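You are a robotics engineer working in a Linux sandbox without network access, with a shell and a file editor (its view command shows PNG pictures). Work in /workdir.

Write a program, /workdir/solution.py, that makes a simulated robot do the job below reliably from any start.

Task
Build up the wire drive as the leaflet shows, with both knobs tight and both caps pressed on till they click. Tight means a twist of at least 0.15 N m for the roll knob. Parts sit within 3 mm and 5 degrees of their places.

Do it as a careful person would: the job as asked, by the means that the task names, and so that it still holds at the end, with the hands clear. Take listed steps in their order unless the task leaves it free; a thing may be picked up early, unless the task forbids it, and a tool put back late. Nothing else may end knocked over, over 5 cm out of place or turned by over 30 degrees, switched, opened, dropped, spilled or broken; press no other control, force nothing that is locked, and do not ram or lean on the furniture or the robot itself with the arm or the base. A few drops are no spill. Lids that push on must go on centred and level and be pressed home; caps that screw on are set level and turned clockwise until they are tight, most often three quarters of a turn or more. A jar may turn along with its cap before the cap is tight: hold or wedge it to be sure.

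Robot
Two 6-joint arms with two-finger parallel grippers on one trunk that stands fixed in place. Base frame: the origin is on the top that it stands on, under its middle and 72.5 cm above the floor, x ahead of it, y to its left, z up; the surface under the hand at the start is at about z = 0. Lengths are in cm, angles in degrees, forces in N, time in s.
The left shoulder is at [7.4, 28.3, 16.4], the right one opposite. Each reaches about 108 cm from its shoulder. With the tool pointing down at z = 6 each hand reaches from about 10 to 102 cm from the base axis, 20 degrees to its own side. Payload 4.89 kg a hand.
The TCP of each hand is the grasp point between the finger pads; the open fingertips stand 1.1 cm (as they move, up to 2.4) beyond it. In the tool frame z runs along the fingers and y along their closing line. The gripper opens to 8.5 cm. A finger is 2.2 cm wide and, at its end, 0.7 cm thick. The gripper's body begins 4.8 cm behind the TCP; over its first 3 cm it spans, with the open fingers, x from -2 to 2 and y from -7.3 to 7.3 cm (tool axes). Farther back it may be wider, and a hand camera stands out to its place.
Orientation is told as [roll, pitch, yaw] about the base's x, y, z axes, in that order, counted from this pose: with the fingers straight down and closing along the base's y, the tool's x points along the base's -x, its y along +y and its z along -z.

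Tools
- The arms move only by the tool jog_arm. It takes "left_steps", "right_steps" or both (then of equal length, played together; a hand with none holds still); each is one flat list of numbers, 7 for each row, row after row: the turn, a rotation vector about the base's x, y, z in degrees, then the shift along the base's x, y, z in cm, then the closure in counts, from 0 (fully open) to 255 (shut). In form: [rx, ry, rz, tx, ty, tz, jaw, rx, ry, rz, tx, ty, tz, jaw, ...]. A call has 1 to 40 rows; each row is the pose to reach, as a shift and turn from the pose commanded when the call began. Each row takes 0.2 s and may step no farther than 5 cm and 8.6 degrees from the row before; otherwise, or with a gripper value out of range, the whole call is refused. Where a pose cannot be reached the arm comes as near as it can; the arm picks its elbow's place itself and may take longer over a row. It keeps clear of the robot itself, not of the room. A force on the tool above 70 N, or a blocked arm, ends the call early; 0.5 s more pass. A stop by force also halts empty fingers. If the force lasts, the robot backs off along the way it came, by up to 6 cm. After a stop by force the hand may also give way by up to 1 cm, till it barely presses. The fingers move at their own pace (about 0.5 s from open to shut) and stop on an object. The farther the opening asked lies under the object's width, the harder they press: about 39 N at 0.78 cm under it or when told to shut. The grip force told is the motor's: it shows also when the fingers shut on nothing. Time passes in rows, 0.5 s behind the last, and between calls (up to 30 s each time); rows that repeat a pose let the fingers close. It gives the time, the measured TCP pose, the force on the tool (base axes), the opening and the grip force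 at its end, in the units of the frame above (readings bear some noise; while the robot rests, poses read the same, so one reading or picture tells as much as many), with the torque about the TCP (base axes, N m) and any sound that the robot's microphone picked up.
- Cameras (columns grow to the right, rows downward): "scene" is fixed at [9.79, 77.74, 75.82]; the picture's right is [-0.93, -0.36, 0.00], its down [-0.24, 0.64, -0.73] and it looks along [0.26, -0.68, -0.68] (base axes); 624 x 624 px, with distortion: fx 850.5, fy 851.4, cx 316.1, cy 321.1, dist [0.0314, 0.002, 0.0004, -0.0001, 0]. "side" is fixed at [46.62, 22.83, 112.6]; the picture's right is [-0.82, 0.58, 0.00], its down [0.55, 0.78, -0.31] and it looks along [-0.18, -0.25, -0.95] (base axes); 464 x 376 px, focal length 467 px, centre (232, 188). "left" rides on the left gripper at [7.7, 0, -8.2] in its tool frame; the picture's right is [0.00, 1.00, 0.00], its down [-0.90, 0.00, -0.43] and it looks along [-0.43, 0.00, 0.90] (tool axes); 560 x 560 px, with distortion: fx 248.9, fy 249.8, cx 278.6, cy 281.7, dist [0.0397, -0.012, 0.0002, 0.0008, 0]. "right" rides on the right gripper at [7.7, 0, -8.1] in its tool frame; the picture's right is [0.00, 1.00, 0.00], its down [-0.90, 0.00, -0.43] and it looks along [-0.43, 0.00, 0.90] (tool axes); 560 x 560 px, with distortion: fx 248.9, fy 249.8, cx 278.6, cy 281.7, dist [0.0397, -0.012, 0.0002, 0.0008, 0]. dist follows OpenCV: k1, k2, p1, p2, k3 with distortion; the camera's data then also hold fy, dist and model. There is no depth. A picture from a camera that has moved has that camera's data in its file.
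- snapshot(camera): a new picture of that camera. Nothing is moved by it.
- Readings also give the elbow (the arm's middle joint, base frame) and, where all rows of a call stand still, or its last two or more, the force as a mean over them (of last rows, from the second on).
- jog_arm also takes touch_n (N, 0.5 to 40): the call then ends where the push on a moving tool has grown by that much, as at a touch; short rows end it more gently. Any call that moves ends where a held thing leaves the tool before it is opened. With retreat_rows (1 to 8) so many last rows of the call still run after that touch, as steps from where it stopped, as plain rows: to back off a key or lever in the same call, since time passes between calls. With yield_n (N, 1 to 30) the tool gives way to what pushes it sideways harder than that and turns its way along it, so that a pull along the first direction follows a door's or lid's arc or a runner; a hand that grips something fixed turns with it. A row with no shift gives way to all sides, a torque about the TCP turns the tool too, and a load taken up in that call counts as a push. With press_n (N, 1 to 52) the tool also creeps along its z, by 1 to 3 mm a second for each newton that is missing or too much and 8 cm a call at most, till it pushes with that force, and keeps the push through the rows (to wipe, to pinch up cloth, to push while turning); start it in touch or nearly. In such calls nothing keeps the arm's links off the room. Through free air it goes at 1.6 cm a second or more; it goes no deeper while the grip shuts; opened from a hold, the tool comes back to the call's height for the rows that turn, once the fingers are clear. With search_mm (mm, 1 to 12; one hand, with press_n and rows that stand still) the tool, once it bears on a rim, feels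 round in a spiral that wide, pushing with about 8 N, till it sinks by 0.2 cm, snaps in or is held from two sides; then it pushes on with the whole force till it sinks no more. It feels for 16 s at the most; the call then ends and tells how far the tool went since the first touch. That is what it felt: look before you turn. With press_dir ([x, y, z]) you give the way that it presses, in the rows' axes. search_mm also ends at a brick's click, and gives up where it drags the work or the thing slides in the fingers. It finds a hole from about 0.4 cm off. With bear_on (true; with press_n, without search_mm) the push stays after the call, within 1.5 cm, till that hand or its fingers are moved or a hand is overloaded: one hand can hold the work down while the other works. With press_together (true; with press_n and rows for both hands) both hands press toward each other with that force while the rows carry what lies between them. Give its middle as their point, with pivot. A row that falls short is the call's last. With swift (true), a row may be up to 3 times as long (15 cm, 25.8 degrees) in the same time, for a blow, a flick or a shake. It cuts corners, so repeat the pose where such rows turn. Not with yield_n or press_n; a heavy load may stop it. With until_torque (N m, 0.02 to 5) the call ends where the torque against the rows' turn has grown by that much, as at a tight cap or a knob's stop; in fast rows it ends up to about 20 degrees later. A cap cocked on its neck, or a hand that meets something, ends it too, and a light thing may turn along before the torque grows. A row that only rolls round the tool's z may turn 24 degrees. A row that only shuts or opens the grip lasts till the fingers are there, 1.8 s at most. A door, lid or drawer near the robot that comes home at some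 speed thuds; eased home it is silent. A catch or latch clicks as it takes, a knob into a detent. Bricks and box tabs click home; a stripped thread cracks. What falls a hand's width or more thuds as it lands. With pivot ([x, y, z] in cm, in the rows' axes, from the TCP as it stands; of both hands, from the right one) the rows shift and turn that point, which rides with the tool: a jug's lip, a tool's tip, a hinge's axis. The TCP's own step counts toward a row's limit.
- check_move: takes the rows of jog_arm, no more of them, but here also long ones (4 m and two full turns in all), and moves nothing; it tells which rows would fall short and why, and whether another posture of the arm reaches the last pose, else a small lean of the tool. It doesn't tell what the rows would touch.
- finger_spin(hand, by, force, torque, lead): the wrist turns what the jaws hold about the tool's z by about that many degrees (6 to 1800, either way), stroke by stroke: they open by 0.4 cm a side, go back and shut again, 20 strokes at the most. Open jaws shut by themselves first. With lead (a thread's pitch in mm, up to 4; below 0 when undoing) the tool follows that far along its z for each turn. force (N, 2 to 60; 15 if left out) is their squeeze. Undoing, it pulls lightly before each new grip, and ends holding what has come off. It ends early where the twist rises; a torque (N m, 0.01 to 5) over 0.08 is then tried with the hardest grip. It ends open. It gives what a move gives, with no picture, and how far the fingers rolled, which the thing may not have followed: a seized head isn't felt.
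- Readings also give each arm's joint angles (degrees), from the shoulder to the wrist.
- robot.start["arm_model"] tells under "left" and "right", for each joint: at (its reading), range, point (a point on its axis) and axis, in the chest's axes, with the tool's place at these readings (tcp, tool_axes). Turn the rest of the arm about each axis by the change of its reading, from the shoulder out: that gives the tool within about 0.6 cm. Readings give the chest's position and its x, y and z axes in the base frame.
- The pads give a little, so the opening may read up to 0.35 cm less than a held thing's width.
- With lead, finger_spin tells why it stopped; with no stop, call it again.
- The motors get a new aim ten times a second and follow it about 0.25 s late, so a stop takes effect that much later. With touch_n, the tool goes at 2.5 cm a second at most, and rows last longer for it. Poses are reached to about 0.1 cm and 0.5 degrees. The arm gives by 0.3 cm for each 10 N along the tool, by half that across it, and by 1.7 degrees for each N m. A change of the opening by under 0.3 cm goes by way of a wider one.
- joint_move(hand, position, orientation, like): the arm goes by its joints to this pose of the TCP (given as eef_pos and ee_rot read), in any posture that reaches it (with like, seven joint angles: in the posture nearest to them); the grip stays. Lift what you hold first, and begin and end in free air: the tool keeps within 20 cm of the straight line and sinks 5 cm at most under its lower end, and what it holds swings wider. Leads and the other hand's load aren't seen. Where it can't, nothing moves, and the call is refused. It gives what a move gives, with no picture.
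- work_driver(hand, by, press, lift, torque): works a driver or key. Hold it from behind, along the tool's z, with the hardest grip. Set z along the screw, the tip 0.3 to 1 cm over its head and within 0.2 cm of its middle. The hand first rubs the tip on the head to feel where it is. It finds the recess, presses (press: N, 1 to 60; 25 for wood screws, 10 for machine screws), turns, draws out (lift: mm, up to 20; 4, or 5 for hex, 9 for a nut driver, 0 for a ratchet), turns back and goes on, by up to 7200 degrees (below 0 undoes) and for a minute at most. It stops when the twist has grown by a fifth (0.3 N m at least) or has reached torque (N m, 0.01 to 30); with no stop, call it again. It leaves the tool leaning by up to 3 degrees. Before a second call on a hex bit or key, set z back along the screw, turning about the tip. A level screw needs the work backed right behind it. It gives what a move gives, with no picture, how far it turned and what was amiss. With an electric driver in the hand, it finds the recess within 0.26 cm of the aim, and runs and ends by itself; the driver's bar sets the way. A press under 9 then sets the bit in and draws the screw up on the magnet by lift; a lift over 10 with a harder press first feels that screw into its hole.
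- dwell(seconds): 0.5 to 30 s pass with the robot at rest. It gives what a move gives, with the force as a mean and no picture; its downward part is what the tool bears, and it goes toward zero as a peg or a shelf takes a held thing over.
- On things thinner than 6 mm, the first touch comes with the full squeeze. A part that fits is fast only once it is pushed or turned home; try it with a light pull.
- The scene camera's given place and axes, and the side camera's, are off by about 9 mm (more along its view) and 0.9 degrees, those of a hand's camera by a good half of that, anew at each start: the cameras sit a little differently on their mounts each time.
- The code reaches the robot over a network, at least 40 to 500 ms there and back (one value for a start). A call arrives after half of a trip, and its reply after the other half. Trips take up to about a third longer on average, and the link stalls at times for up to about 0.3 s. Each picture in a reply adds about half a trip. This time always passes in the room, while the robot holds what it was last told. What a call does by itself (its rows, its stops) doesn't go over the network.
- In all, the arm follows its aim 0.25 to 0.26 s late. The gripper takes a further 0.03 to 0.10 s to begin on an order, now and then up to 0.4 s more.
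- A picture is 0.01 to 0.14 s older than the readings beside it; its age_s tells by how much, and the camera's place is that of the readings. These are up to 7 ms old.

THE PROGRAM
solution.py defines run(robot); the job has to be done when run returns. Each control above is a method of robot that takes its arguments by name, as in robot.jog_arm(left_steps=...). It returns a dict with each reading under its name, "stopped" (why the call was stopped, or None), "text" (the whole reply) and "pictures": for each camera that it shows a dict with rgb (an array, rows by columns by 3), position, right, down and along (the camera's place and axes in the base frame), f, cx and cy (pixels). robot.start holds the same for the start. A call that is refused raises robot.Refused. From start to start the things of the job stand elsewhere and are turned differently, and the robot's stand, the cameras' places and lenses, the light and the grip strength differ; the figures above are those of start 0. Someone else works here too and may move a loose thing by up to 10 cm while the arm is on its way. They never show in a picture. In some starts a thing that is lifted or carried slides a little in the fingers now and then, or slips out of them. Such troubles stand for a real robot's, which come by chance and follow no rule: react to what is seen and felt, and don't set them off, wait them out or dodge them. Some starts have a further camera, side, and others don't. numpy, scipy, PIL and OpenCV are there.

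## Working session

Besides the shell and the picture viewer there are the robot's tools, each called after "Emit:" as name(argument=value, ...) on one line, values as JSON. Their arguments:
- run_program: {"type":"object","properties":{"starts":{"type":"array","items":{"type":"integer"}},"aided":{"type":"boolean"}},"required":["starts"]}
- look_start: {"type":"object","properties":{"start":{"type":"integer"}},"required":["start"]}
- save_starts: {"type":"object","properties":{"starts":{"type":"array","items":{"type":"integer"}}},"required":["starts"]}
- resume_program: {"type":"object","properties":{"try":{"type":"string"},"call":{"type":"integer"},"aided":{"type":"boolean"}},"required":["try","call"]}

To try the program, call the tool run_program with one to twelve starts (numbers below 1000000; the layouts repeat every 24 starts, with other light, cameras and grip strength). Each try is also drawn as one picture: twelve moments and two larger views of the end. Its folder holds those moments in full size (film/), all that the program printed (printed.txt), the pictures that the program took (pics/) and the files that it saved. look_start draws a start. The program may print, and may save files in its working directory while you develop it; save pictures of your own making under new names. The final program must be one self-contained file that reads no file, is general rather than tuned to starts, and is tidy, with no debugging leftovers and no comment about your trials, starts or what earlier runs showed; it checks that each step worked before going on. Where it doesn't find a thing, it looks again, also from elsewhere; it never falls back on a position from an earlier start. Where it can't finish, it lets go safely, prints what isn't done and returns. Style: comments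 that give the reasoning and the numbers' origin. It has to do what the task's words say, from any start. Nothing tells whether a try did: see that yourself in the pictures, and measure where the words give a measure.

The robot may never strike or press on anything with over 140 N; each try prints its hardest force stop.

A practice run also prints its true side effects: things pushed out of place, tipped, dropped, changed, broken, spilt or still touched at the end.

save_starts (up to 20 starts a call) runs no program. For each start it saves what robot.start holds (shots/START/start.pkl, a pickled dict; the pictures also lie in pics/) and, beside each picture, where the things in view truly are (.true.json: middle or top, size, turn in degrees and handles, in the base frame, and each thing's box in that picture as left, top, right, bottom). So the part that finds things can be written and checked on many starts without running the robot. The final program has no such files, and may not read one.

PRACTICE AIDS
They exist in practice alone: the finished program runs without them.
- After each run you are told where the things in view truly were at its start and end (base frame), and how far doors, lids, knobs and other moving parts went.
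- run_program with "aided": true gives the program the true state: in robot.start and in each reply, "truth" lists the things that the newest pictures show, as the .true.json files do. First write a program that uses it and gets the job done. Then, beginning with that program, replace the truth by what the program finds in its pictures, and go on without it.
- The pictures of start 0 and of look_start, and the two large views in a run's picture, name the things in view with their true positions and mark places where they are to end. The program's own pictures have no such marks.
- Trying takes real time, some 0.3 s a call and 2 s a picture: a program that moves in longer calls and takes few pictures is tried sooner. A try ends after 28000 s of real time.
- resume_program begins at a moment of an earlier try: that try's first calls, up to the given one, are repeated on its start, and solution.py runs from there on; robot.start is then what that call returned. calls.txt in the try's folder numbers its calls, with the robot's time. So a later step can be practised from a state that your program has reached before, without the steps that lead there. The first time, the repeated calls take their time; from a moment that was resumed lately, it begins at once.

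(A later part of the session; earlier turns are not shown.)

```bash
cd /workdir && cat src/p7_job.py
```

```text
# ---------------------------------------------------------------------------- the job

# Tool poses (x, y to the arm's own side, z, lean) from which the two cameras cover the bench.
OVERVIEW = [(42, 36, 32, 0), (28, 36, 30, 25), (24, 13, 30, 25), (42, 13, 32, 0)]
# Tool poses (x, y, z, yaw, lean) in the fixture's frame that show it, and the bench round it, from several sides.
CLOSE_UPS = [(0, 0, 17, -90, 0), (0, 0, 17, 0, 0), (0, 0, 17, 90, 0), (1, 0, 22, 0, 25)]


class Job:
    """What is known to stand where, and the steps that change it."""

    def __init__(self, robot):
        self.robot = robot
        self.arms = [Arm(robot, name) for name in ('left', 'right')]
        self.own_body = [(TRUNK, np.eye(4))] + [(ARM_FOOT, frame([*arm.base, 0])) for arm in self.arms]
        self.fixed = list(self.own_body)
        self.fixture = self.spots = None
        self.loose, self.seated = [], []
        self.held = None        # the grasp of what is in the hand
        self.hold = None        # and that part's pose in the tool frame
        self.spoiled = []       # (arm, tool pose) of grasps that were planned but did not work
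        self.failures = 0       # at the seat in hand
        # Pictures that show nothing of use can leave numpy or OpenCV with empty data; that too calls for a new look.
        self.troubles = Failed, robot.Refused, ValueError, cv2.error

    def obstacles(self, without=None):
        return self.fixed + [part.body for part in self.loose + self.seated if part is not without]

    def load(self):
        """Points on the held part, in the tool frame."""
        return Part(self.held.kind, self.hold).surface if self.held else np.zeros((0, 3))

    def missing(self):
        """The kinds of which fewer stand on the bench than are still to be put in."""
        return list(Counter(kind for kind, _ in SEATS[len(self.seated):]) - Counter(part.kind for part in self.loose))

    # ------------------------------------------------------------------------ getting about

    def way_to(self, arm, goal, lowest=TRAVEL_HEIGHT):
        return next(filter(arm.can_follow, islice(clear_ways(arm, goal, self.obstacles(), self.load(), lowest), 10)), None)

    def travel(self, arm, goal, lowest=TRAVEL_HEIGHT):
        way = self.way_to(arm, goal, lowest)
        if way is None:
            raise Failed(f'the {arm.name} arm has no clear way to {goal[:3, 3].round()}')
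        arm.move(way, settle=2)

    def park(self, arm):
        """High up and well to its own side, where it is out of the other arm's way."""
        goal = tool_pose(*arm.base + [36, 17 * arm.side], 36, 0)
        if difference(arm.aim, goal)[0] > 1:
            self.travel(arm, goal)

    def use(self, arm):
        for other in self.arms:
            if other is not arm:
                self.park(other)

    def reaches(self, arm, tool):
        """Whether the arm can come down to this pose from above, with 0.6 to spare toward its base."""
        self.use(arm)
        hover, inward = lifted(tool, HOVER), arm.base - tool[:2, 3]
        spare = frame([*0.6 * inward / np.linalg.norm(inward), 0])
        way = next(clear_ways(arm, hover, self.obstacles()), None)
        return way is not None and arm.can_follow(way + [spare @ hover, spare @ tool, tool])

    def first_in_reach(self, options):
        """The best of the (merit, arm, tool poses, result) options whose poses the arm can reach."""
        refused = list(self.spoiled)
        for _, arm, tools, result in sorted(options, key=lambda option: -option[0]):
            if not any(arm is other and np.all(np.less(difference(tool, pose), (2, 14)))
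                       for tool in tools for other, pose in refused):
                blocked = next((tool for tool in tools if not self.reaches(arm, tool)), None)
                if blocked is None:
                    return result
                refused.append((arm, blocked))
        return None

    # ------------------------------------------------------------------------ looking

    def look_from(self, arm, poses):
        """Yields a view from each of these poses that the arm can safely get to."""
        self.use(arm)
        arm.set_opening(OPEN)
        for pose in poses:
            room = min(hand_room(pose, OPEN, self.obstacles()), wrist_room(arm, pose, self.obstacles()))
            way = room > 1.5 and abs(twist_of(arm, pose)) < TWIST_LIMIT and self.way_to(arm, pose)
            if way:
                arm.move(way, settle=2)     # a picture is up to 0.14 s older than its pose
                yield arm.look()

    def survey(self):
        """Finds the fixture, its surroundings and the loose parts, and calibrates both cameras."""
        swivel, views = (0, 0, 35, -35)[self.failures % 4], []      # after failures, it looks from elsewhere
        for arm in self.arms:
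            own = list(self.look_from(arm, [tool_pose(x, y * arm.side, z, swivel, lean) for x, y, z, lean in OVERVIEW]))
            if not own:
                raise Failed(f'the {arm.name} arm has no clear way to look over the bench')
            arm.bench_hue = bench_hue(own)
            views += own
        fixture = find_fixture(views) if self.fixture is None else self.fixture
        if fixture is None:
            raise Failed('the fixture is not to be seen')
        self.map_surroundings(fixture, views)
        poses = [fixture @ tool_pose(x, y, z, yaw + swivel, lean) for x, y, z, yaw, lean in CLOSE_UPS]
        close_ups = [view for arm in self.arms[::-1] for view in self.look_from(arm, poses)]
        if self.fixture is None:
            fixture, support = calibrate(fixture, views + close_ups)
            if support < 0.5:       # a good fit has about 0.75
                raise Failed('the fixture does not fit its pictures')
            self.fixture = fixture
            self.map_surroundings(fixture, views)
        views += close_ups
        for view in views:
            view.hidden = 0.0
        self.spots = bare_spots(views)
        earlier, self.loose = self.loose, find_parts(views, self.fixed + [part.body for part in self.seated])
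        if earlier:
            self.loose = [part for part in self.loose if self.trusts(part, earlier)]
        for kind in self.missing():
            self.recover(self.hunt(kind, views, close_ups))

    def trusts(self, part, earlier):
        """From afar a fallen part can pass for a standing one, so newcomers like the last one handled are in doubt."""
        known = any(other.kind is part.kind and np.linalg.norm((other.pose - part.pose)[:3, 3]) < 0.7 for other in earlier)
        unlike = part.kind.colour != SEATS[len(self.seated)][0].colour
        return known or unlike or part.support > 0.7 and part.kind not in (GUIDE, KNOB, CAP)

    def map_surroundings(self, fixture, views):
        for view in views:
            view.hidden = body_mask(view, [(FIXTURE, fixture)])
        self.fixed = self.own_body + find_surroundings(views) + [(FIXTURE, fixture)]

    def confirm(self, part, view):
        """Corrects a part's place by a close look. Returns whether a grasp planned for it still holds."""
        view.hidden = body_mask(view, self.fixed)
        if len(outline(view, part.kind.shape, part.pose)) < 20:
            return True     # it is out of this camera's sight, so the fingers have to tell
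        seen = locate(part.kind, part.pose, [view])
        if seen.support < 0.45:
            self.loose.remove(part)
            self.loose += find_parts([view], self.obstacles())
            if part.kind in self.missing():
                raise Failed(f'a {part.kind.name} is not where it was')
            return False
        change = wrap(yaw_of(seen.pose) - yaw_of(part.pose), part.kind.symmetry or 1e-9)
        shift = np.linalg.norm(seen.pose[:3, 3] - part.pose[:3, 3])
        part.pose = upright(*seen.pose[:3, 3], yaw_of(part.pose) + change)
        part.close_looks += 1
        # Where close looks go on differing about the yaw, the look at the held part has the last word.
        return shift < 0.5 and (abs(change) < 8 or part.close_looks > 1)

    # ------------------------------------------------------------------------ getting a lost part back

    def hide_known(self, kind, views, fixture=FIXTURE):
        """Masks what could be taken for this kind: parts of its colour, and the others' axles and handles."""
        parts = [(part.kind.shape[part.kind.colour != kind.colour:], part.pose) for part in self.loose + self.seated]
        for view in views:
            view.hidden = body_mask(view, self.fixed[:-1] + [(fixture, self.fixture)] + parts)

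    def inspect(self, kind, spot):
        """Looks at a spot on the bench from all sides, as slantwise as may be, and searches there."""
        views = []
        for arm in sorted(self.arms, key=lambda arm: np.linalg.norm(arm.base - spot[:2])):
            for twist in range(-144, 145, 72) if len(views) < 3 else ():
                yaw = arm_heading(arm, tool_pose(*spot, 0)) + twist
                poses = [tool_pose(*spot, yaw, lean) @ frame([2.5, 0, -kind.radius - distance])
                         for lean in (-10, 20, 50) for distance in (6, 12)]
                poses = [pose for pose in poses if suits(arm, pose) and in_sight(pose, spot + UP, self.obstacles())]
                views += islice(self.look_from(arm, poses), 1)
        self.hide_known(kind, views)
        return search(kind, spot, views)

    def hunt(self, kind, views, close_ups):
        """The best match for a missing part, on the bench or else on the fixture's plate."""
        self.hide_known(kind, views)
        found = [Part(kind, np.eye(4), 0.0)]
        for spot in list(islice(odd_spots(kind, views, 0.6), 4)):
            found.append(self.inspect(kind, spot))
            if found[-1].support > 0.6:
                return found[-1]
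        self.hide_known(kind, close_ups, [prism for prism in FIXTURE if prism.foot >= PLATE_TOP and kind.colour == 'grey'])
        found += [search(kind, spot, close_ups) for spot in odd_spots(kind, close_ups, PLATE_TOP + 1.4)
                  if gap_between(spot[None], self.fixed[-1:]) < 2]
        return max(found, key=lambda part: part.support)

    def recover(self, part):
        """Makes a part that was found stand on the bench. One upside down takes two quarter turns."""
        kind, (next_kind, seat) = part.kind, SEATS[len(self.seated)]
        seat = self.fixture @ seat
        for _ in range(5):
            if part.support < 0.5:      # the fixture's own edges can lend a false match up to 0.45
                return
            turned = wrap(yaw_of(part.pose) - yaw_of(seat), kind.symmetry or 1e-9)
            shift, angle = difference(seat @ upright(0, 0, 0, yaw_of(part.pose) - yaw_of(seat) - turned), part.pose)
            if kind is next_kind and kind not in (KNOB, CAP) and shift < 0.3 and angle < 5:
                return self.seated.append(Part(kind, seat))
            if tilt_of(part.pose) < 12 and gap_between(part.surface, self.obstacles()) > 0.1 and part.lowest < 1:
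                return self.loose.append(Part(kind, upright(*part.pose[:2, 3], 0, yaw_of(part.pose)), part.support))
            part = self.inspect(kind, self.fetch(kind, [part]))

    # ------------------------------------------------------------------------ picking up

    def plan_direct(self, kind, seat):
        """An upright grasp that also leaves the hand room at the seat, with the hand's yaw there."""
        options, rooms = [], {}
        for part in self.loose:
            if part.kind is not kind:
                continue
            obstacles = self.obstacles(part)
            for grasp in grasps(self.arms, part, obstacles, [grip for grip in kind.grips if grip.exact], UPRIGHT):
                for extra in range(0, 360, kind.symmetry or 15):
                    goal = seat @ upright(0, 0, 0, extra) @ inverse(grasp.hold)
                    key = grasp.grip, (grasp.yaw + extra) % 360
                    if key not in rooms:
                        # At the seat the plate is always near; a little higher, the room to the sides shows.
                        rooms[key] = [hand_room(lifted(goal, z), grasp.grip.width + PLAY, obstacles) for z in (0, 0.4)]
                    if grasp.room > 0.3 and rooms[key][0] > 0.05 and suits(grasp.arm, goal):
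                        turning = abs(twist_of(grasp.arm, goal) - twist_of(grasp.arm, grasp.tool))
                        merit = grasp.merit + np.minimum(rooms[key], (0.4, 0.8)).sum() - 0.0005 * turning
                        options.append((merit, grasp.arm, [grasp.tool, goal], (grasp, yaw_of(goal))))
        return self.first_in_reach(options)

    def plan_fetch(self, parts, attitudes, room):
        """The best grasp of any of these parts that leaves the hand this much room."""
        options = [(rescue_merit(grasp) if part.fallen else grasp.merit, grasp.arm, [grasp.tool], grasp) for part in parts
                   for grasp in grasps(self.arms, part, self.obstacles(part), part.kind.grips, attitudes) if grasp.room > room]
        return self.first_in_reach(option for option in options if option[0] is not None)

    def plan_drag(self, parts):
        """The part, the arm, the tool's pose on the part's top, and the shift that takes the part most clear."""
        options = []
        for part in parts:
            obstacles, points = self.obstacles(part), part.surface
            top = points[points[:, 2] > points[:, 2].max() - 0.1].mean(0)
            shift = max((frame(turn('z', way) @ [3, 0, 0]) for way in range(0, 360, 15)), key=lambda shift: sum(
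                gap_between(apply(pose, points), obstacles) for pose in between(np.eye(4), shift, 0.5)))
            for arm, yaw, lean in product(self.arms, range(0, 360, 15), (0, 20, 45)):
                tool = tool_pose(*top, yaw, lean) @ frame([1.1 * bool(lean), 0, -tip_length(0)])
                if part.lowest < 1 and suits(arm, tool):
                    room = min(min(hand_room(pose, 0, obstacles), wrist_room(arm, pose, obstacles))
                               for pose in between(tool, shift @ tool, 1) + [tool])
                    if room > 0.4:
                        options.append((min(room, 1.5) - 0.02 * lean, arm, [tool, shift @ tool], (part, arm, tool, shift)))
        return self.first_in_reach(options)

    def fetch(self, kind, parts):
        """Brings one of these parts, standing or fallen, to a better place. Returns that spot, if it got so far."""
        standing = all(part in self.loose for part in parts)
        targets = parts if standing else [target for part in parts for target in stand_ins(part)]
        # A standing part is better dragged than taken with under 0.3 of room; a fallen one might roll away.
        grasp = self.plan_fetch(targets, LEANING, 0.35) or self.plan_fetch(targets, LEANING + CANTED, 0.3 * standing)
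        drag = None if grasp else self.plan_drag(parts)
        if drag:
            return self.drag(*drag)
        grasp = grasp or self.plan_fetch(targets, LEANING + CANTED, 0)
        if grasp is None:
            raise Failed(f'no {kind.name} is to be seen within reach')
        return self.set_down() if self.pick(grasp) else None

    def drag(self, part, arm, tool, shift):
        """Draws a part out of its corner under the shut fingertips, whose pads grip it better than the bench does."""
        self.spoiled.append((arm, tool))        # should it stay where it is, another way is tried next
        self.use(arm)
        arm.set_opening(0)
        self.travel(arm, lifted(tool, HOVER))
        found = arm.follow([lifted(tool, -0.6)], stride=0.3, settle=1, touch_n=4) and arm.measured[2, 3] < tool[2, 3] + 0.4
        if found:
            arm.follow([shift @ arm.aim], stride=0.3, press_n=6, press_dir=[0, 0, -1])
        arm.move([lifted(arm.aim, HOVER)], stride=1.5)
        if not found:
            self.loose = [other for other in self.loose if other is not part]
            raise Failed(f'the fingertips did not come down on the {part.kind.name}')
        part.pose = shift @ part.pose
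        return np.r_[part.surface[:, :2].mean(0), 1.0]

    def pick(self, grasp):
        """Takes the part up. Returns False if a close look shows that the grasp needs a new plan."""
        arm, grip, part = grasp.arm, grasp.grip, grasp.part
        self.use(arm)
        arm.set_opening(grip.width + np.clip(2 * grasp.room, PLAY, 1.4))
        try:
            self.travel(arm, grasp.hover)
            if not part.fallen and not self.confirm(part, arm.look()):
                return False
            self.loose = [other for other in self.loose if other is not part]
            self.close_on(grasp)
        except Failed:
            self.spoiled.append((arm, grasp.tool))
            raise
        self.held, self.hold = grasp, inverse(arm.measured) @ grasp.canted
        # The fingers have drawn the part to their middle, and squared it if it has flat sides.
        if len(grip.yaws) == 2:
            self.hold[:3, :3] = grasp.hold[:3, :3]
        self.hold[1, 3] = grasp.hold[1, 3]
        if part.fallen:
            self.hold = self.hold @ inverse(part.pose) @ part.fallen.pose
        arm.move(self.way_up(arm), stride=1.5, touch_n=20)
        return True

    def close_on(self, grasp):
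        arm, grip = grasp.arm, grasp.grip
        arm.move([grasp.hover])
        stopped = arm.follow([grasp.tool], stride=0.5, settle=1, touch_n=6)
        if not stopped:
            arm.grip(0)
        if stopped or not (grip.width - 0.35 if grip.exact else 0.4) < arm.gap < grip.width + 0.25:
            why = 'they touched something on the way down' if stopped else f'they shut to {arm.gap} cm'
            arm.grip(grip.width + PLAY)
            arm.move([grasp.hover], stride=1.5)
            raise Failed(f'the fingers did not get hold of the {grasp.kind.name}: {why}')

    def way_up(self, arm):
        """Straight up, unless the part lies on the bench under something: then it is first drawn out sideways."""
        obstacles, load, start = self.obstacles(), self.load(), lifted(arm.aim, 0.2)
        if arm.aim[2, 3] < PLATE_TOP and gap_between(apply(start, load), obstacles) < 0.3:
            points = np.vstack([hand_points(round(arm.gap, 1)), load])
            start = max((frame(turn('z', way) @ [1.2, 0, 0]) @ start for way in range(0, 360, 15)),
                        key=lambda pose: gap_between(apply(pose, points), obstacles))
        return [lifted(arm.aim, 0.2), start, frame(self.held.canted[:3, 2] * HOVER) @ start]

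    def let_go(self, arm):
        arm.grip(self.held.grip.width + PLAY)
        self.held = None

    def set_down(self):
        """Puts the held part, as upright as the hand can lean, on a bare spot. Returns the spot."""
        arm, kind, obstacles, load = self.held.arm, self.held.kind, self.obstacles(), self.load()
        spots = np.c_[self.spots, np.zeros(len(self.spots))]
        room = gaps(spots, obstacles) - kind.radius
        stretch = np.linalg.norm(self.spots - arm.base, axis=1)
        rating = (np.minimum(room, 7) - 0.05 * np.linalg.norm(spots - arm.aim[:3, 3], axis=1)
                  - 10 * ((stretch < 32) | (stretch > 55) | (arm.side * spots[:, 1] < 0) | (spots[:, 0] < 18)))
        options = []
        for k, yaw in product(np.argsort(-rating)[:24:3], range(0, 360, 30)):
            tool = tool_pose(0, 0, 0, yaw, np.clip(upright_lean(self.hold), *LEAN_RANGE))
            points = apply(tool, load)
            tool = frame(spots[k] - [*points[:, :2].mean(0), points[:, 2].min()]) @ tool
            # The wrist keeps off the uprights at the wall, too.
            if suits(arm, tool) and wrist_room(arm, tool, obstacles) > 4.5 and gap_between(apply(tool, load), obstacles) > 0.5:
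                merit = min(hand_room(tool, arm.gap + PLAY, obstacles), 2) + 0.3 * rating[k]
                options.append((merit - 0.003 * abs(twist_of(arm, tool) - arm.twist), arm, [tool], tool))
        tool = self.first_in_reach(options)
        if tool is None:
            raise Failed(f'there is no room to set the {kind.name} down')
        self.travel(arm, lifted(tool, HOVER), lowest=8)
        arm.follow([lifted(tool, -0.5)], stride=0.3, settle=1, touch_n=5)
        pose, spot = arm.measured @ self.hold, apply(arm.measured, load).mean(0)
        if not self.held.part.fallen:       # how a fallen part comes to rest remains to be seen
            self.loose.append(Part(kind, upright(*pose[:2, 3], 0, yaw_of(pose))))
        self.let_go(arm)
        arm.move([lifted(arm.aim, HOVER)], stride=1.5)
        return np.r_[spot[:2], 1.0]

    # ------------------------------------------------------------------------ putting in

    def check_hold(self, arm):
        """Looks at the held part. One that has not slid is found within 0.14 cm and 3 degrees."""
        kind, view = self.held.kind, arm.look()
        spread, fits = (0.2, 0.03, 0.2, 0, 6, 2 * (kind in (DRIVE_ROLL, GUARD))), []
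        # A long slide is only found from a shifted start; to win, that has to fit clearly better.
        # A guide shows just three parallel edges between the fingers, which do not tell its distance.
        for x, z in [(0, 0), (0.5, 0), (-0.5, 0), (1.1, 0), (-1.1, 0)] + [(0, 0.5)] * (kind is not GUIDE):
            start = view.tool @ frame([x, 0, z]) @ self.hold
            pose, support = fit(kind.shape, start, [view], spread, (4, 3, 2, 1.5), axes=view.tool[:3, :3])
            fits.append((support - 0.15 * (1 + self.failures) * bool(x or z), inverse(view.tool) @ pose))
        support, hold = max(fits, key=lambda entry: entry[0])
        shift, angle = difference(self.hold, hold)
        if support < 0.3 or shift > 0.2 or angle > 4.5:
            self.hold = hold
            raise Failed(f'the {kind.name} has slid in the fingers')

    def insert(self, seat, yaw):
        arm, kind = self.held.arm, self.held.kind
        goal = seating(kind, seat, self.hold, yaw)
        self.travel(arm, lifted(goal, kind.lead_in + 1.6))      # the thin studs stand 1.1 over the shafts
        self.check_hold(arm)
        self.lower(arm, goal)
        if kind is KNOB:
            self.screw_on(arm, goal)
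        self.let_go(arm)
        arm.move([lifted(arm.aim, 1), drawn_back(arm.aim, TRAVEL_HEIGHT - 2)], stride=1.5, settle=2)
        # The twist and the click have vouched for knobs and caps. A gleam may spoil the first look at the others.
        if kind not in (KNOB, CAP) and not shows_at(Part(kind, seat), [arm.look()]):
            poses = [arm.aim @ upright(0, 0, -3, swivel) for swivel in (70, -70, 140, -140)]
            if not any(shows_at(Part(kind, seat), [view]) for view in self.look_from(arm, poses)):
                raise Failed(f'the {kind.name} is not seen on its seat')
        self.seated.append(Part(kind, seat))

    def lower(self, arm, goal):
        """Brings the held part down onto its seat: a knob onto its thread, a cap till it clicks."""
        kind = self.held.kind

        def height():
            return arm.measured[2, 3] - goal[2, 3]

        def home():
            if arm.gap < self.held.grip.width - 0.5:
                raise Failed(f'the {kind.name} has left the fingers')
            if kind is CAP:
                return 'snap' in arm.reply['text']
            return height() < (0.8 if kind is KNOB else 0.2) and np.hypot(*(arm.measured - goal)[:2, 3]) < 0.4

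        for _ in range(3):
            # 0.3 past the seat the arm pushes with 10 N, by its given stiffness.
            arm.follow([lifted(goal, -0.3)], stride=0.15, settle=1, touch_n=10)
            if not home() and height() > kind.lead_in - 0.3:    # it bears on a rim
                arm.play([arm.aim] * 3, press_n=12, search_mm=3)
            if not home() and height() < kind.lead_in - 0.3:    # it is in, but binds; at 27 N it would slide in the fingers
                arm.play([arm.aim] * 6, press_n=22 if kind is CAP else 14)
            if home():
                return
            if arm.follow([lifted(arm.aim, kind.lead_in + 0.4 - height())], stride=0.3, touch_n=15):
                break
            arm.move([lifted(goal, kind.lead_in + 0.4)])
        raise Failed(f'the {kind.name} does not go home')

    def screw_on(self, arm, goal):
        """The thread is 0.6 long at a pitch of 1 mm: some 2150 degrees, of which a call turns about 1000."""
        turned = 0
        for _ in range(4):
            rolled, stopped = arm.spin(1440, force=20, torque=0.25, lead=1.0)
            turned += rolled
            if stopped:
                break
        if 'rose to the torque' in arm.reply['text'] and (turned > 1500 or arm.measured[2, 3] - goal[2, 3] < 0.3):
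            return
        # It is cocked or has not taken: it comes off again, so that it can be set on afresh.
        arm.spin(-min(turned + 360, 1800), force=20, torque=0.5, lead=-1.0)
        raise Failed(f'the roll knob did not get tight on its seat ({stopped})')

    # ------------------------------------------------------------------------ the whole

    def install(self, kind, seat):
        """Seats a part of this kind; one that cannot be held rightly where it stands is first moved."""
        for _ in range(6):
            plan = self.plan_direct(kind, seat)
            if plan is None:
                self.fetch(kind, [part for part in self.loose if part.kind is kind])
            elif self.pick(plan[0]):
                return self.insert(seat, plan[1])
        raise Failed(f'no {kind.name} could be taken up')

    def free_hand(self):
        """After a failure: whatever is still held goes back on the bench."""
        if self.held:
            arm = self.held.arm
            arm.grip(0)
            # It may still be on a shaft, so it is drawn straight up; if it sticks, it is left there.
            if arm.gap < 0.4 or arm.follow([lifted(arm.aim, HOVER)], stride=0.4, touch_n=15):
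                self.let_go(arm)
                arm.move([lifted(arm.aim, HOVER)], stride=1.5)
            else:
                self.set_down()

    def build(self):
        known = False
        while len(self.seated) < len(SEATS) and self.failures < 10:
            try:
                if known:
                    kind, seat = SEATS[len(self.seated)]
                    self.install(kind, self.fixture @ seat)
                    self.failures, self.spoiled = 0, []
                else:
                    self.free_hand()
                    if self.failures != 1 or self.missing():    # a first mishap that lost nothing needs no new look
                        self.survey()
                    known = True
            except self.troubles as why:
                print(f'Trouble: {why}.')
                self.failures, known = self.failures + 1, False

    def withdraw(self):
        """Leaves the hands empty and clear of the work, whatever has gone before."""
        for step in (self.free_hand, self.put_down_here, lambda: self.park(self.arms[0]), lambda: self.park(self.arms[1])):
            try:
                step()
            except self.troubles as why:
                print(f'Trouble: {why}.')

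    def put_down_here(self):
        """The last resort for a part that is still held: straight down till it touches."""
        if self.held:
            arm = self.held.arm
            arm.follow([lifted(arm.aim, -arm.aim[2, 3])], stride=0.5, touch_n=5)
            self.let_go(arm)
            arm.move([lifted(arm.aim, HOVER)], stride=1.5)


def run(robot):
    job = Job(robot)
    job.build()
    job.withdraw()
    left = [kind.name for kind, _ in SEATS[len(job.seated):]]
    print('Not done, still to be put in: ' + ', '.join(left) if left else 'The wire drive is built up.')
```

```bash
cd /workdir && cat src/p2_shapes.py src/p3_fit.py
```

```text
# ---------------------------------------------------------------------------- shapes

@dataclass
class Prism:
    """An upright cylinder (half is its radius) or block (half is a pair) in its owner's frame.

    `shows` tells which of its edges the fit relies on: 'all', only the 'sides' (pins, whose tips
    are chamfered), only the 'rim' (a hole, which takes up no room) or 'none'.
    """
    x: float
    y: float
    half: object
    foot: float
    top: float
    shows: str = 'all'
    bevel: float = 0.03

    @property
    def round(self):
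        return np.isscalar(self.half)

    def distance(self, points, endless=False):
        """Signed distance of points from it; if endless, all that lies under it counts as inside."""
        flat = np.abs(points[..., :2] - [self.x, self.y])
        if self.round:
            across = np.hypot(flat[..., 0], flat[..., 1]) - self.half
        else:
            across = outside(flat[..., 0] - self.half[0], flat[..., 1] - self.half[1])
        height = points[..., 2] - self.top
        return outside(across, height if endless else np.maximum(height, self.foot - points[..., 2]))

    def contour(self, spacing):
        """Points round its cross-section, about its own middle, with their outward normals."""
        if self.round:
            angles = np.linspace(0, 2 * np.pi, int(np.clip(2 * np.pi * self.half / spacing, 16, 48)), endpoint=False)
            normals = np.c_[np.cos(angles), np.sin(angles), 0 * angles]
            return self.half * normals, normals
        half, points, normals = np.array([*self.half, 0.0]), [], []
        for normal in np.array([[1.0, 0, 0], [0, 1, 0], [-1, 0, 0], [0, -1, 0]]):
            along = np.cross(UP, normal)
            length = abs(along @ half) - 0.15       # corners are blurred in a picture
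            count = int(np.clip(2 * length / spacing, 6, 36))
            points.append(normal * half + np.linspace(-length, length, count)[:, None] * along)
            normals.append(np.tile(normal, (count, 1)))
        return np.vstack(points), np.vstack(normals)

    def surface(self):
        """Points round its foot and its top."""
        return np.vstack([self.contour(1.0)[0] + [self.x, self.y, z] for z in (self.foot, self.top)])

    def edges(self, eye):
        """Rows of (point, direction, outward) for the edges that this eye sees.

        Outward points away from the body on its outline, and is zero on edges inside the outline.
        """
        middle = np.array([self.x, self.y, 0.0])
        eye = eye - middle
        points, normals = self.contour(0.22)
        along = np.cross(UP, normals)
        facing = np.sum((eye - points) * normals, 1) > 0
        found = [np.zeros((0, 3, 3))]

        def grazed(core, direction, side):
            """On a rounded edge the outline lies where the line of sight grazes it."""
            out = np.cross(direction, eye - core)
            out *= (np.sign(np.sum(out * side, 1)) / np.linalg.norm(out, axis=1))[:, None]
            found.append(np.stack([middle + core + self.bevel * out, direction, out], 1))

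        for z, way in ((self.top, 1), (self.foot, -1)):
            end_shows, ends = way * (eye[2] - z) > 0, np.stack([middle + points + z * UP, along, 0 * along], 1)
            if self.shows == 'rim' and end_shows:
                return ends
            if self.shows == 'all':
                core, last = points - self.bevel * (normals + way * UP) + z * UP, facing != end_shows
                grazed(core[last], along[last], normals[last] + way * UP)
                if end_shows and self.bevel < 0.1:      # only a sharp edge shows between end and side
                    found.append(ends[facing])
        # Upright outlines stand where the side turns away, if the eye looks slantwise enough.
        if self.shows != 'rim' and np.hypot(*eye[:2]) * (self.top - self.foot) > 0.4 * abs(eye[2] - self.top):
            heights = np.linspace(0.25, 0.75, 6)[:, None] * (self.top - self.foot) + self.foot
            for k in np.flatnonzero(facing != np.roll(facing, 1)):
                side = normals[k] + normals[k - 1]
                corner = side[:2] / (np.linalg.norm(side) if self.round else 1) * (np.array(self.half) - self.bevel)
                grazed(np.r_[corner, 0] + heights * UP, np.tile(UP, (6, 1)), side)
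        return np.concatenate(found)


def outside(a, b):
    """Signed distance from the corner where both a and b are below zero."""
    return np.hypot(np.maximum(a, 0), np.maximum(b, 0)) + np.minimum(np.maximum(a, b), 0)


def distance_to(shape, pose, points, endless=False):
    local = apply(inverse(pose), points)
    return np.min([prism.distance(local, endless) for prism in shape if prism.shows != 'rim'], 0)


def screened(points, eye, shape):
    """Which points have this shape between them and the eye."""
    rays = eye - points
    rays /= np.linalg.norm(rays, axis=-1, keepdims=True)
    steps = np.r_[np.arange(0.3, 3, 0.25), np.arange(3, 14, 0.5)]
    return distance_to(shape, np.eye(4), points[:, None] + steps[:, None] * rays[:, None]).min(1) < 0.05


# All sizes were measured by fitting these shapes to hand-camera pictures from many sides.
# The fixture's frame: under the plate's middle, x toward the motor, y along the wire.
PLATE_TOP = 6.0
FIXTURE = [Prism(0, 0, (6.68, 10.45), 4.8, PLATE_TOP, bevel=0.16),     # plate
           Prism(0, 0, (7.62, 10.89), 0, 0.9, bevel=0.1),              # blue base
           Prism(0, 0, (5.5, 8.5), 0.9, 4.8, 'none'),                  # gear housing
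           Prism(8.9, 0, (3.4, 1.9), 1.0, 4.8, 'none'),                # motor
           Prism(5.03, 0, 0.59, PLATE_TOP, 10.6, 'sides')]             # the guard's rest
for _y in (1, -1):
    FIXTURE += [Prism(-5.27, 9.4 * _y, 0.59, PLATE_TOP, 10.6, 'sides'),    # post
                Prism(-5.27, 9.4 * _y, 0.3, 10.6, 11.6, 'none'),           # its pin
                Prism(-2.8, 3.7 * _y, (0.5, 0.5), PLATE_TOP, 7.9),         # square shaft
                Prism(-2.8, 3.7 * _y, 0.3, 7.9, 9.0, 'none'),              # its stud
                Prism(2.58, 5.85 * _y, 0.29, PLATE_TOP, 7.2, 'sides'),     # the arm's stop pin
                Prism(3.99, 7.53 * _y, 0.29, PLATE_TOP, 7.6, 'sides')]     # the arm's pivot pin
FIXTURE += [Prism(-0.8, _y, (0.95, 1.35), PLATE_TOP, 6.5, 'none') for _y in (-8, 0, 8)]    # pockets

# The robot's own trunk in the base frame: foot, bracket and the lower part of the pole.
TRUNK = [Prism(0, 0, 4.6, 0, 4.5, 'none'), Prism(0, 0, 3.5, 4.5, 8.5, 'none'),
         Prism(-1.5, 0, (8.5, 2.3), 8.3, 10.0, 'none'), Prism(-1, 0, 2.5, 10, 20, 'none')]
ARM_FOOT = [Prism(0, 0, 7.6, 0, 2.5, 'none'), Prism(0, 0, 6.0, 2.5, 22, 'none')]


@dataclass(eq=False)
class Grip:
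    """A way to hold a part, in the part's frame."""
    width: float
    tips: float             # height of the fingertips over its foot
    yaws: tuple = tuple(range(0, 360, 15))      # of the hand; a round thing takes any
    along: float = 0.0      # place along its x
    exact: bool = True      # if not, it only serves to bring the part to a better place


@dataclass(eq=False)
class Kind:
    """A kind of part, standing on its foot, and how it is held."""
    name: str
    colour: str
    shape: list
    symmetry: float     # it looks the same after this turn; 0 if it is round
    grips: list
    lead_in: float      # how far over its seat the close fit begins

    @property
    def height(self):
        return max(prism.top for prism in self.shape)

    @property
    def reversible(self):
        """Whether its outline is the same end for end."""
        return all(prism.shows == 'rim' for prism in self.shape[1:])

    @property
    def radius(self):
        """Of a ball round its body."""
        return np.hypot(np.linalg.norm(self.shape[0].half), self.shape[0].top / 2)


# The fingertips stay clear of what surrounds each seat: the pockets' walls (0.5 high) for a
# guide, the guides' tops for a knob while it is spun, the pressure roll for a cap. A pressure arm
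# is held midway between its two holes, or fetched by its axle.
GUIDE = Kind('wire guide', 'yellow', [Prism(0, 0, (0.98, 0.58), 0, 2.4, bevel=0.05)], 180,
             [Grip(1.2, 0.9, (0, 180)), Grip(2.0, 0.9, (90, 270)), Grip(2.3, 0.6, exact=False)], 0.5)
SPACER = Kind('roll spacer', 'grey', [Prism(0, 0, 1.28, 0, 0.8), Prism(0, 0, 0.75, 0, 0.8, 'rim')], 0,
              [Grip(2.6, 0.18)], 1.9)
LEVER = Kind('pressure arm', 'red',
             [Prism(0, 0, (3.39, 0.89), 0, 0.8), Prism(-2.5, 0, 0.39, 0.8, 3.0, bevel=0.1),
              Prism(2.5, 0, 0.33, 0, 0.8, 'rim'), Prism(0.3, 0, 0.33, 0, 0.8, 'rim')], 360,
             [Grip(1.8, 0.18, (0, 180), 1.4), Grip(0.8, 1.2, along=-2.5, exact=False)], 1.6)
DRIVE_ROLL = Kind('drive roll', 'grey', [Prism(0, 0, 1.96, 0, 1.2), Prism(0, 0, (0.52, 0.52), 0, 1.2, 'rim')], 90,
                  [Grip(4.0, 0.25)], 1.1)
PRESSURE_ROLL = Kind('pressure roll', 'grey', [Prism(0, 0, 1.48, 0, 1.2), Prism(0, 0, 0.45, 0, 1.2, 'rim')], 0,
                     [Grip(3.0, 0.25)], 2.2)
KNOB = Kind('roll knob', 'yellow',
            [Prism(0, 0, 1.19, 0.44, 1.6), Prism(0, 0, 0.82, 0, 0.44, bevel=0.1), Prism(0, 0, 0.33, 0, 1.6, 'rim')], 0,
            [Grip(2.4, 0.55)], 1.0)
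CAP = Kind('axle cap', 'blue', [Prism(0, 0, 0.88, 0, 1.4, bevel=0.2)], 0, [Grip(1.8, 0.4)], 1.0)
GUARD = Kind('drive guard', 'yellow',
             [Prism(0, 0, (10.3, 6.0), 0, 0.36), Prism(0, 0, 1.17, 0.36, 2.8, bevel=0.15),
              Prism(9.4, -5.11, 0.34, 0, 0.36, 'rim'), Prism(-9.4, -5.11, 0.34, 0, 0.36, 'rim')], 360,
             [Grip(2.4, 1.0)], 1.0)
KINDS = [GUIDE, SPACER, LEVER, DRIVE_ROLL, PRESSURE_ROLL, KNOB, CAP, GUARD]

# The leaflet's steps 2 to 9 in their order: each part's seat in the fixture's frame.
SEATS = [(GUIDE, upright(-0.8, y, 6.0, 90)) for y in (0, -8, 8)] + [
    (kind, upright(x, y * side, z, yaw * side))
    for kind, x, y, z, yaw in [(SPACER, -2.8, 3.7, 6.0, 0), (LEVER, 2.385, 5.615, 6.0, 50),
                               (DRIVE_ROLL, -2.8, 3.7, 6.8, 0), (PRESSURE_ROLL, 0.78, 3.7, 6.8, 0),
                               (KNOB, -2.8, 3.7, 8.0, 0), (CAP, 0.78, 3.7, 8.0, 0)]
    for side in (-1, 1)] + [(GUARD, upright(-0.16, 0, 10.6, -90))]


def finger_profile(gap):
    """Rows of (tool z, half width in x, inner y, outer y) from a fingertip back to the palm.

    Read off pictures of the gripper: a finger thickens from 0.7 at its tip to 3 at its link.
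    """
    tip, inner = tip_length(gap), gap / 2
    return np.array([[tip, 1.1, inner, inner + 0.7], [tip - 1.5, 1.1, inner, inner + 1.3],
                     [tip - 3.75, 1.35, inner, inner + 2.0], [tip - 5.0, 1.95, inner, inner + 3.0],
                     [-5.5, 2.0, 0.0, min(inner + 5.4, 7.3)], [-7.8, 2.0, 0.0, 7.3]])


def silhouette(view, solids, margin):
    """The pixels that these convex bodies (each given by its corners) cover, with a margin."""
    mask = np.zeros((view.size, view.size), np.uint8)
    for corners in solids:
        corners = corners[apply(inverse(view.pose), corners)[:, 2] > 1]
        if len(corners):
            cv2.fillConvexPoly(mask, cv2.convexHull(view.project(corners).round().astype(np.int32)), 1)
    return cv2.dilate(mask, np.ones((2 * margin + 1,) * 2, np.uint8)).astype(np.float32)


def finger_mask(view):
    profile = finger_profile(view.gap)
    return silhouette(view, [apply(view.tool, [(x, side * y, z) for z, half, *ys in pair for x in (half, -half) for y in ys])
                             for side in (1, -1) for pair in zip(profile, profile[1:])], 3)


def body_mask(view, bodies):
    return silhouette(view, [np.maximum(apply(pose, prism.surface()), [-np.inf, -np.inf, 0])
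                             for shape, pose in bodies for prism in shape], 2)


# ---------------------------------------------------------------------------- fitting shapes to edges

def contrast_image(view):
    """Brightness, greenness and warmth: steel can match the bench in brightness, but not in hue."""
    return view.rgb @ np.array([[1 / 3, -1.0, 0.6], [1 / 3, 2.0, 0.0], [1 / 3, -1.0, -0.6]], np.float32)


def shape_edges(shape, pose, eye):
    """The edges of a shape that show from this eye, as in Prism.edges but in the base frame."""
    eye, found = apply(inverse(pose), eye), []
    for prism in shape:
        if prism.shows != 'none':
            edges = prism.edges(eye)
            others = [other for other in shape if other is not prism and other.shows != 'rim']
            found.append(edges[~screened(edges[:, 0], eye, others)] if others and len(edges) else edges)
    edges = np.concatenate(found) @ pose[:3, :3].T
    edges[:, 0] += pose[:3, 3]
    return edges


def outline(view, shape, pose):
    """The shape's edges that lie in the picture and that nothing known hides."""
    edges = shape_edges(shape, pose, view.eye)
    if len(edges):
        pixels = view.project(edges[:, 0])
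        inside = (pixels.min(1) > 6) & (pixels.max(1) < view.size - 7)
        edges = edges[inside & (sample(view.layer(finger_mask) + view.hidden, pixels) < 0.5)]
    return edges


def match_edges(view, edges, reach, colours=None):
    """Looks up to `reach` pixels to both sides of each model point for the picture's edge.

    With `colours`, only the place where these give way to others counts: that is rarely mistaken
    but less exact. Returns each point's miss in pixels (NaN where there is no edge) and how many
    pixels the point moves toward the edge for each cm that it is shifted along x, y and z.
    """
    points, directions, outward = edges.transpose(1, 0, 2)
    pose = view.pose
    pixels = view.project(points, pose)
    slopes = np.stack([view.project(points + 0.01 * axis, pose) - pixels for axis in np.eye(3)], 2) / 0.01
    along = np.einsum('nij,nj->ni', slopes, directions)
    along /= np.linalg.norm(along, axis=1, keepdims=True) + 1e-9
    across = along[:, ::-1] * [-1, 1]
    across[np.einsum('nij,nj,ni->n', slopes, outward, across) < 0] *= -1
    offsets = np.arange(-reach - 1, reach + 1.01, 0.25)
    lines = pixels[:, None] + offsets[:, None] * across[:, None]
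    image = view.layer(colour_layers if colours else contrast_image)
    profile = sum(sample(image, lines + k * along[:, None], cv2.INTER_CUBIC) for k in (-1, 0, 1)) / 3
    change = profile[:, :-4] - profile[:, 4:]       # over one pixel
    if colours:
        slope = 20 * change[..., [COLOURS.index(colour) for colour in colours]].sum(2).clip(0)
    else:
        slope = np.linalg.norm(change, axis=2)
    before, peak, after, offsets = slope[:, :-4], slope[:, 2:-2], slope[:, 4:], offsets[4:-4]
    # An edge is a peak well over the pictures' grain; a strong one counts for more, a near one too.
    is_edge = (peak >= slope[:, 1:-3]) & (peak > slope[:, 3:-1]) & (peak > 4)
    merit = is_edge * np.sqrt(peak) * np.exp(-0.7 * (offsets / reach) ** 2)
    best = np.arange(len(points)), merit.argmax(1)
    bend = np.minimum(before[best] - 2 * peak[best] + after[best], -1e-6)
    miss = offsets[best[1]] + 0.5 * np.clip(0.5 * (before[best] - after[best]) / bend, -1, 1)
    return np.where(is_edge[best], miss, np.nan), np.einsum('nij,ni->nj', slopes, across)


def fit(shape, pose, views, spread, reaches=(5, 3, 2, 1.5), colours=None, axes=np.eye(3), calibrate=()):
    """Moves a shape till its edges lie on the pictures' edges, by robust least squares.

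    `spread` tells how far it may be expected to be off, as shifts and turns about `axes` (zero
    holds it fast). The camera mounts of the arms in `calibrate` are adjusted along with it.
    Returns the pose and the share of its edge points that then lie on an edge.
    """
    spread = np.r_[spread[:3], np.radians(spread[3:])]
    # The mounts are said to be off by some 5 mm and 0.5 degrees.
    spread = np.r_[spread, np.tile([0.5] * 3 + [np.radians(0.5)] * 3, len(calibrate))]
    # Strong colours bleed up to 3 pixels beyond the outline; that is one more unknown.
    spread = np.r_[spread, 2.0 * bool(colours)]
    total, support = np.zeros(len(spread)), 0.0
    for reach in reaches:
        slopes, misses = [], []
        for view in views:
            edges = outline(view, shape, pose)
            edges = edges[edges[:, 2].any(1)] if colours else edges
            if len(edges):
                points, (miss, pull) = edges[:, 0], match_edges(view, edges, reach, colours)
                blocks = [pull @ axes, np.cross(points - pose[:3, 3], pull) @ axes]
                for arm in calibrate:
                    camera = -view.pose[:3, :3] * (view.arm is arm)
                    blocks += [pull @ camera, np.cross(points - view.eye, pull) @ camera]
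                slopes.append(np.hstack(blocks + [np.ones((len(miss), 1))]) * spread)
                misses.append(miss)
        if sum(map(len, misses)) < 12:
            return pose, 0.0
        slopes, misses = np.vstack(slopes), np.concatenate(misses)
        seen = ~np.isnan(misses)
        slopes, misses, step = slopes[seen], misses[seen], np.zeros(len(spread))
        for width in np.array([3, 2, 1.5, 1, 1, 1]) * reach / 5:
            weights = 1 / (1 + ((misses - slopes @ step) / width) ** 2) ** 2
            step = np.linalg.solve((slopes.T * weights) @ slopes + np.eye(len(spread)),
                                   (slopes.T * weights) @ misses - total)
        support = np.sum(np.exp(-((misses - slopes @ step) / 0.8) ** 2)) / len(seen)
        total[:-1] += step[:-1]
        step = step * spread
        pose = frame(pose[:3, 3] + axes @ step[:3], Rotation.from_rotvec(axes @ step[3:6]).as_matrix() @ pose[:3, :3])
        for k, arm in enumerate(calibrate):
            arm.mount = arm.mount @ nudge(step[6 * k + 6:])
    return pose, support
```

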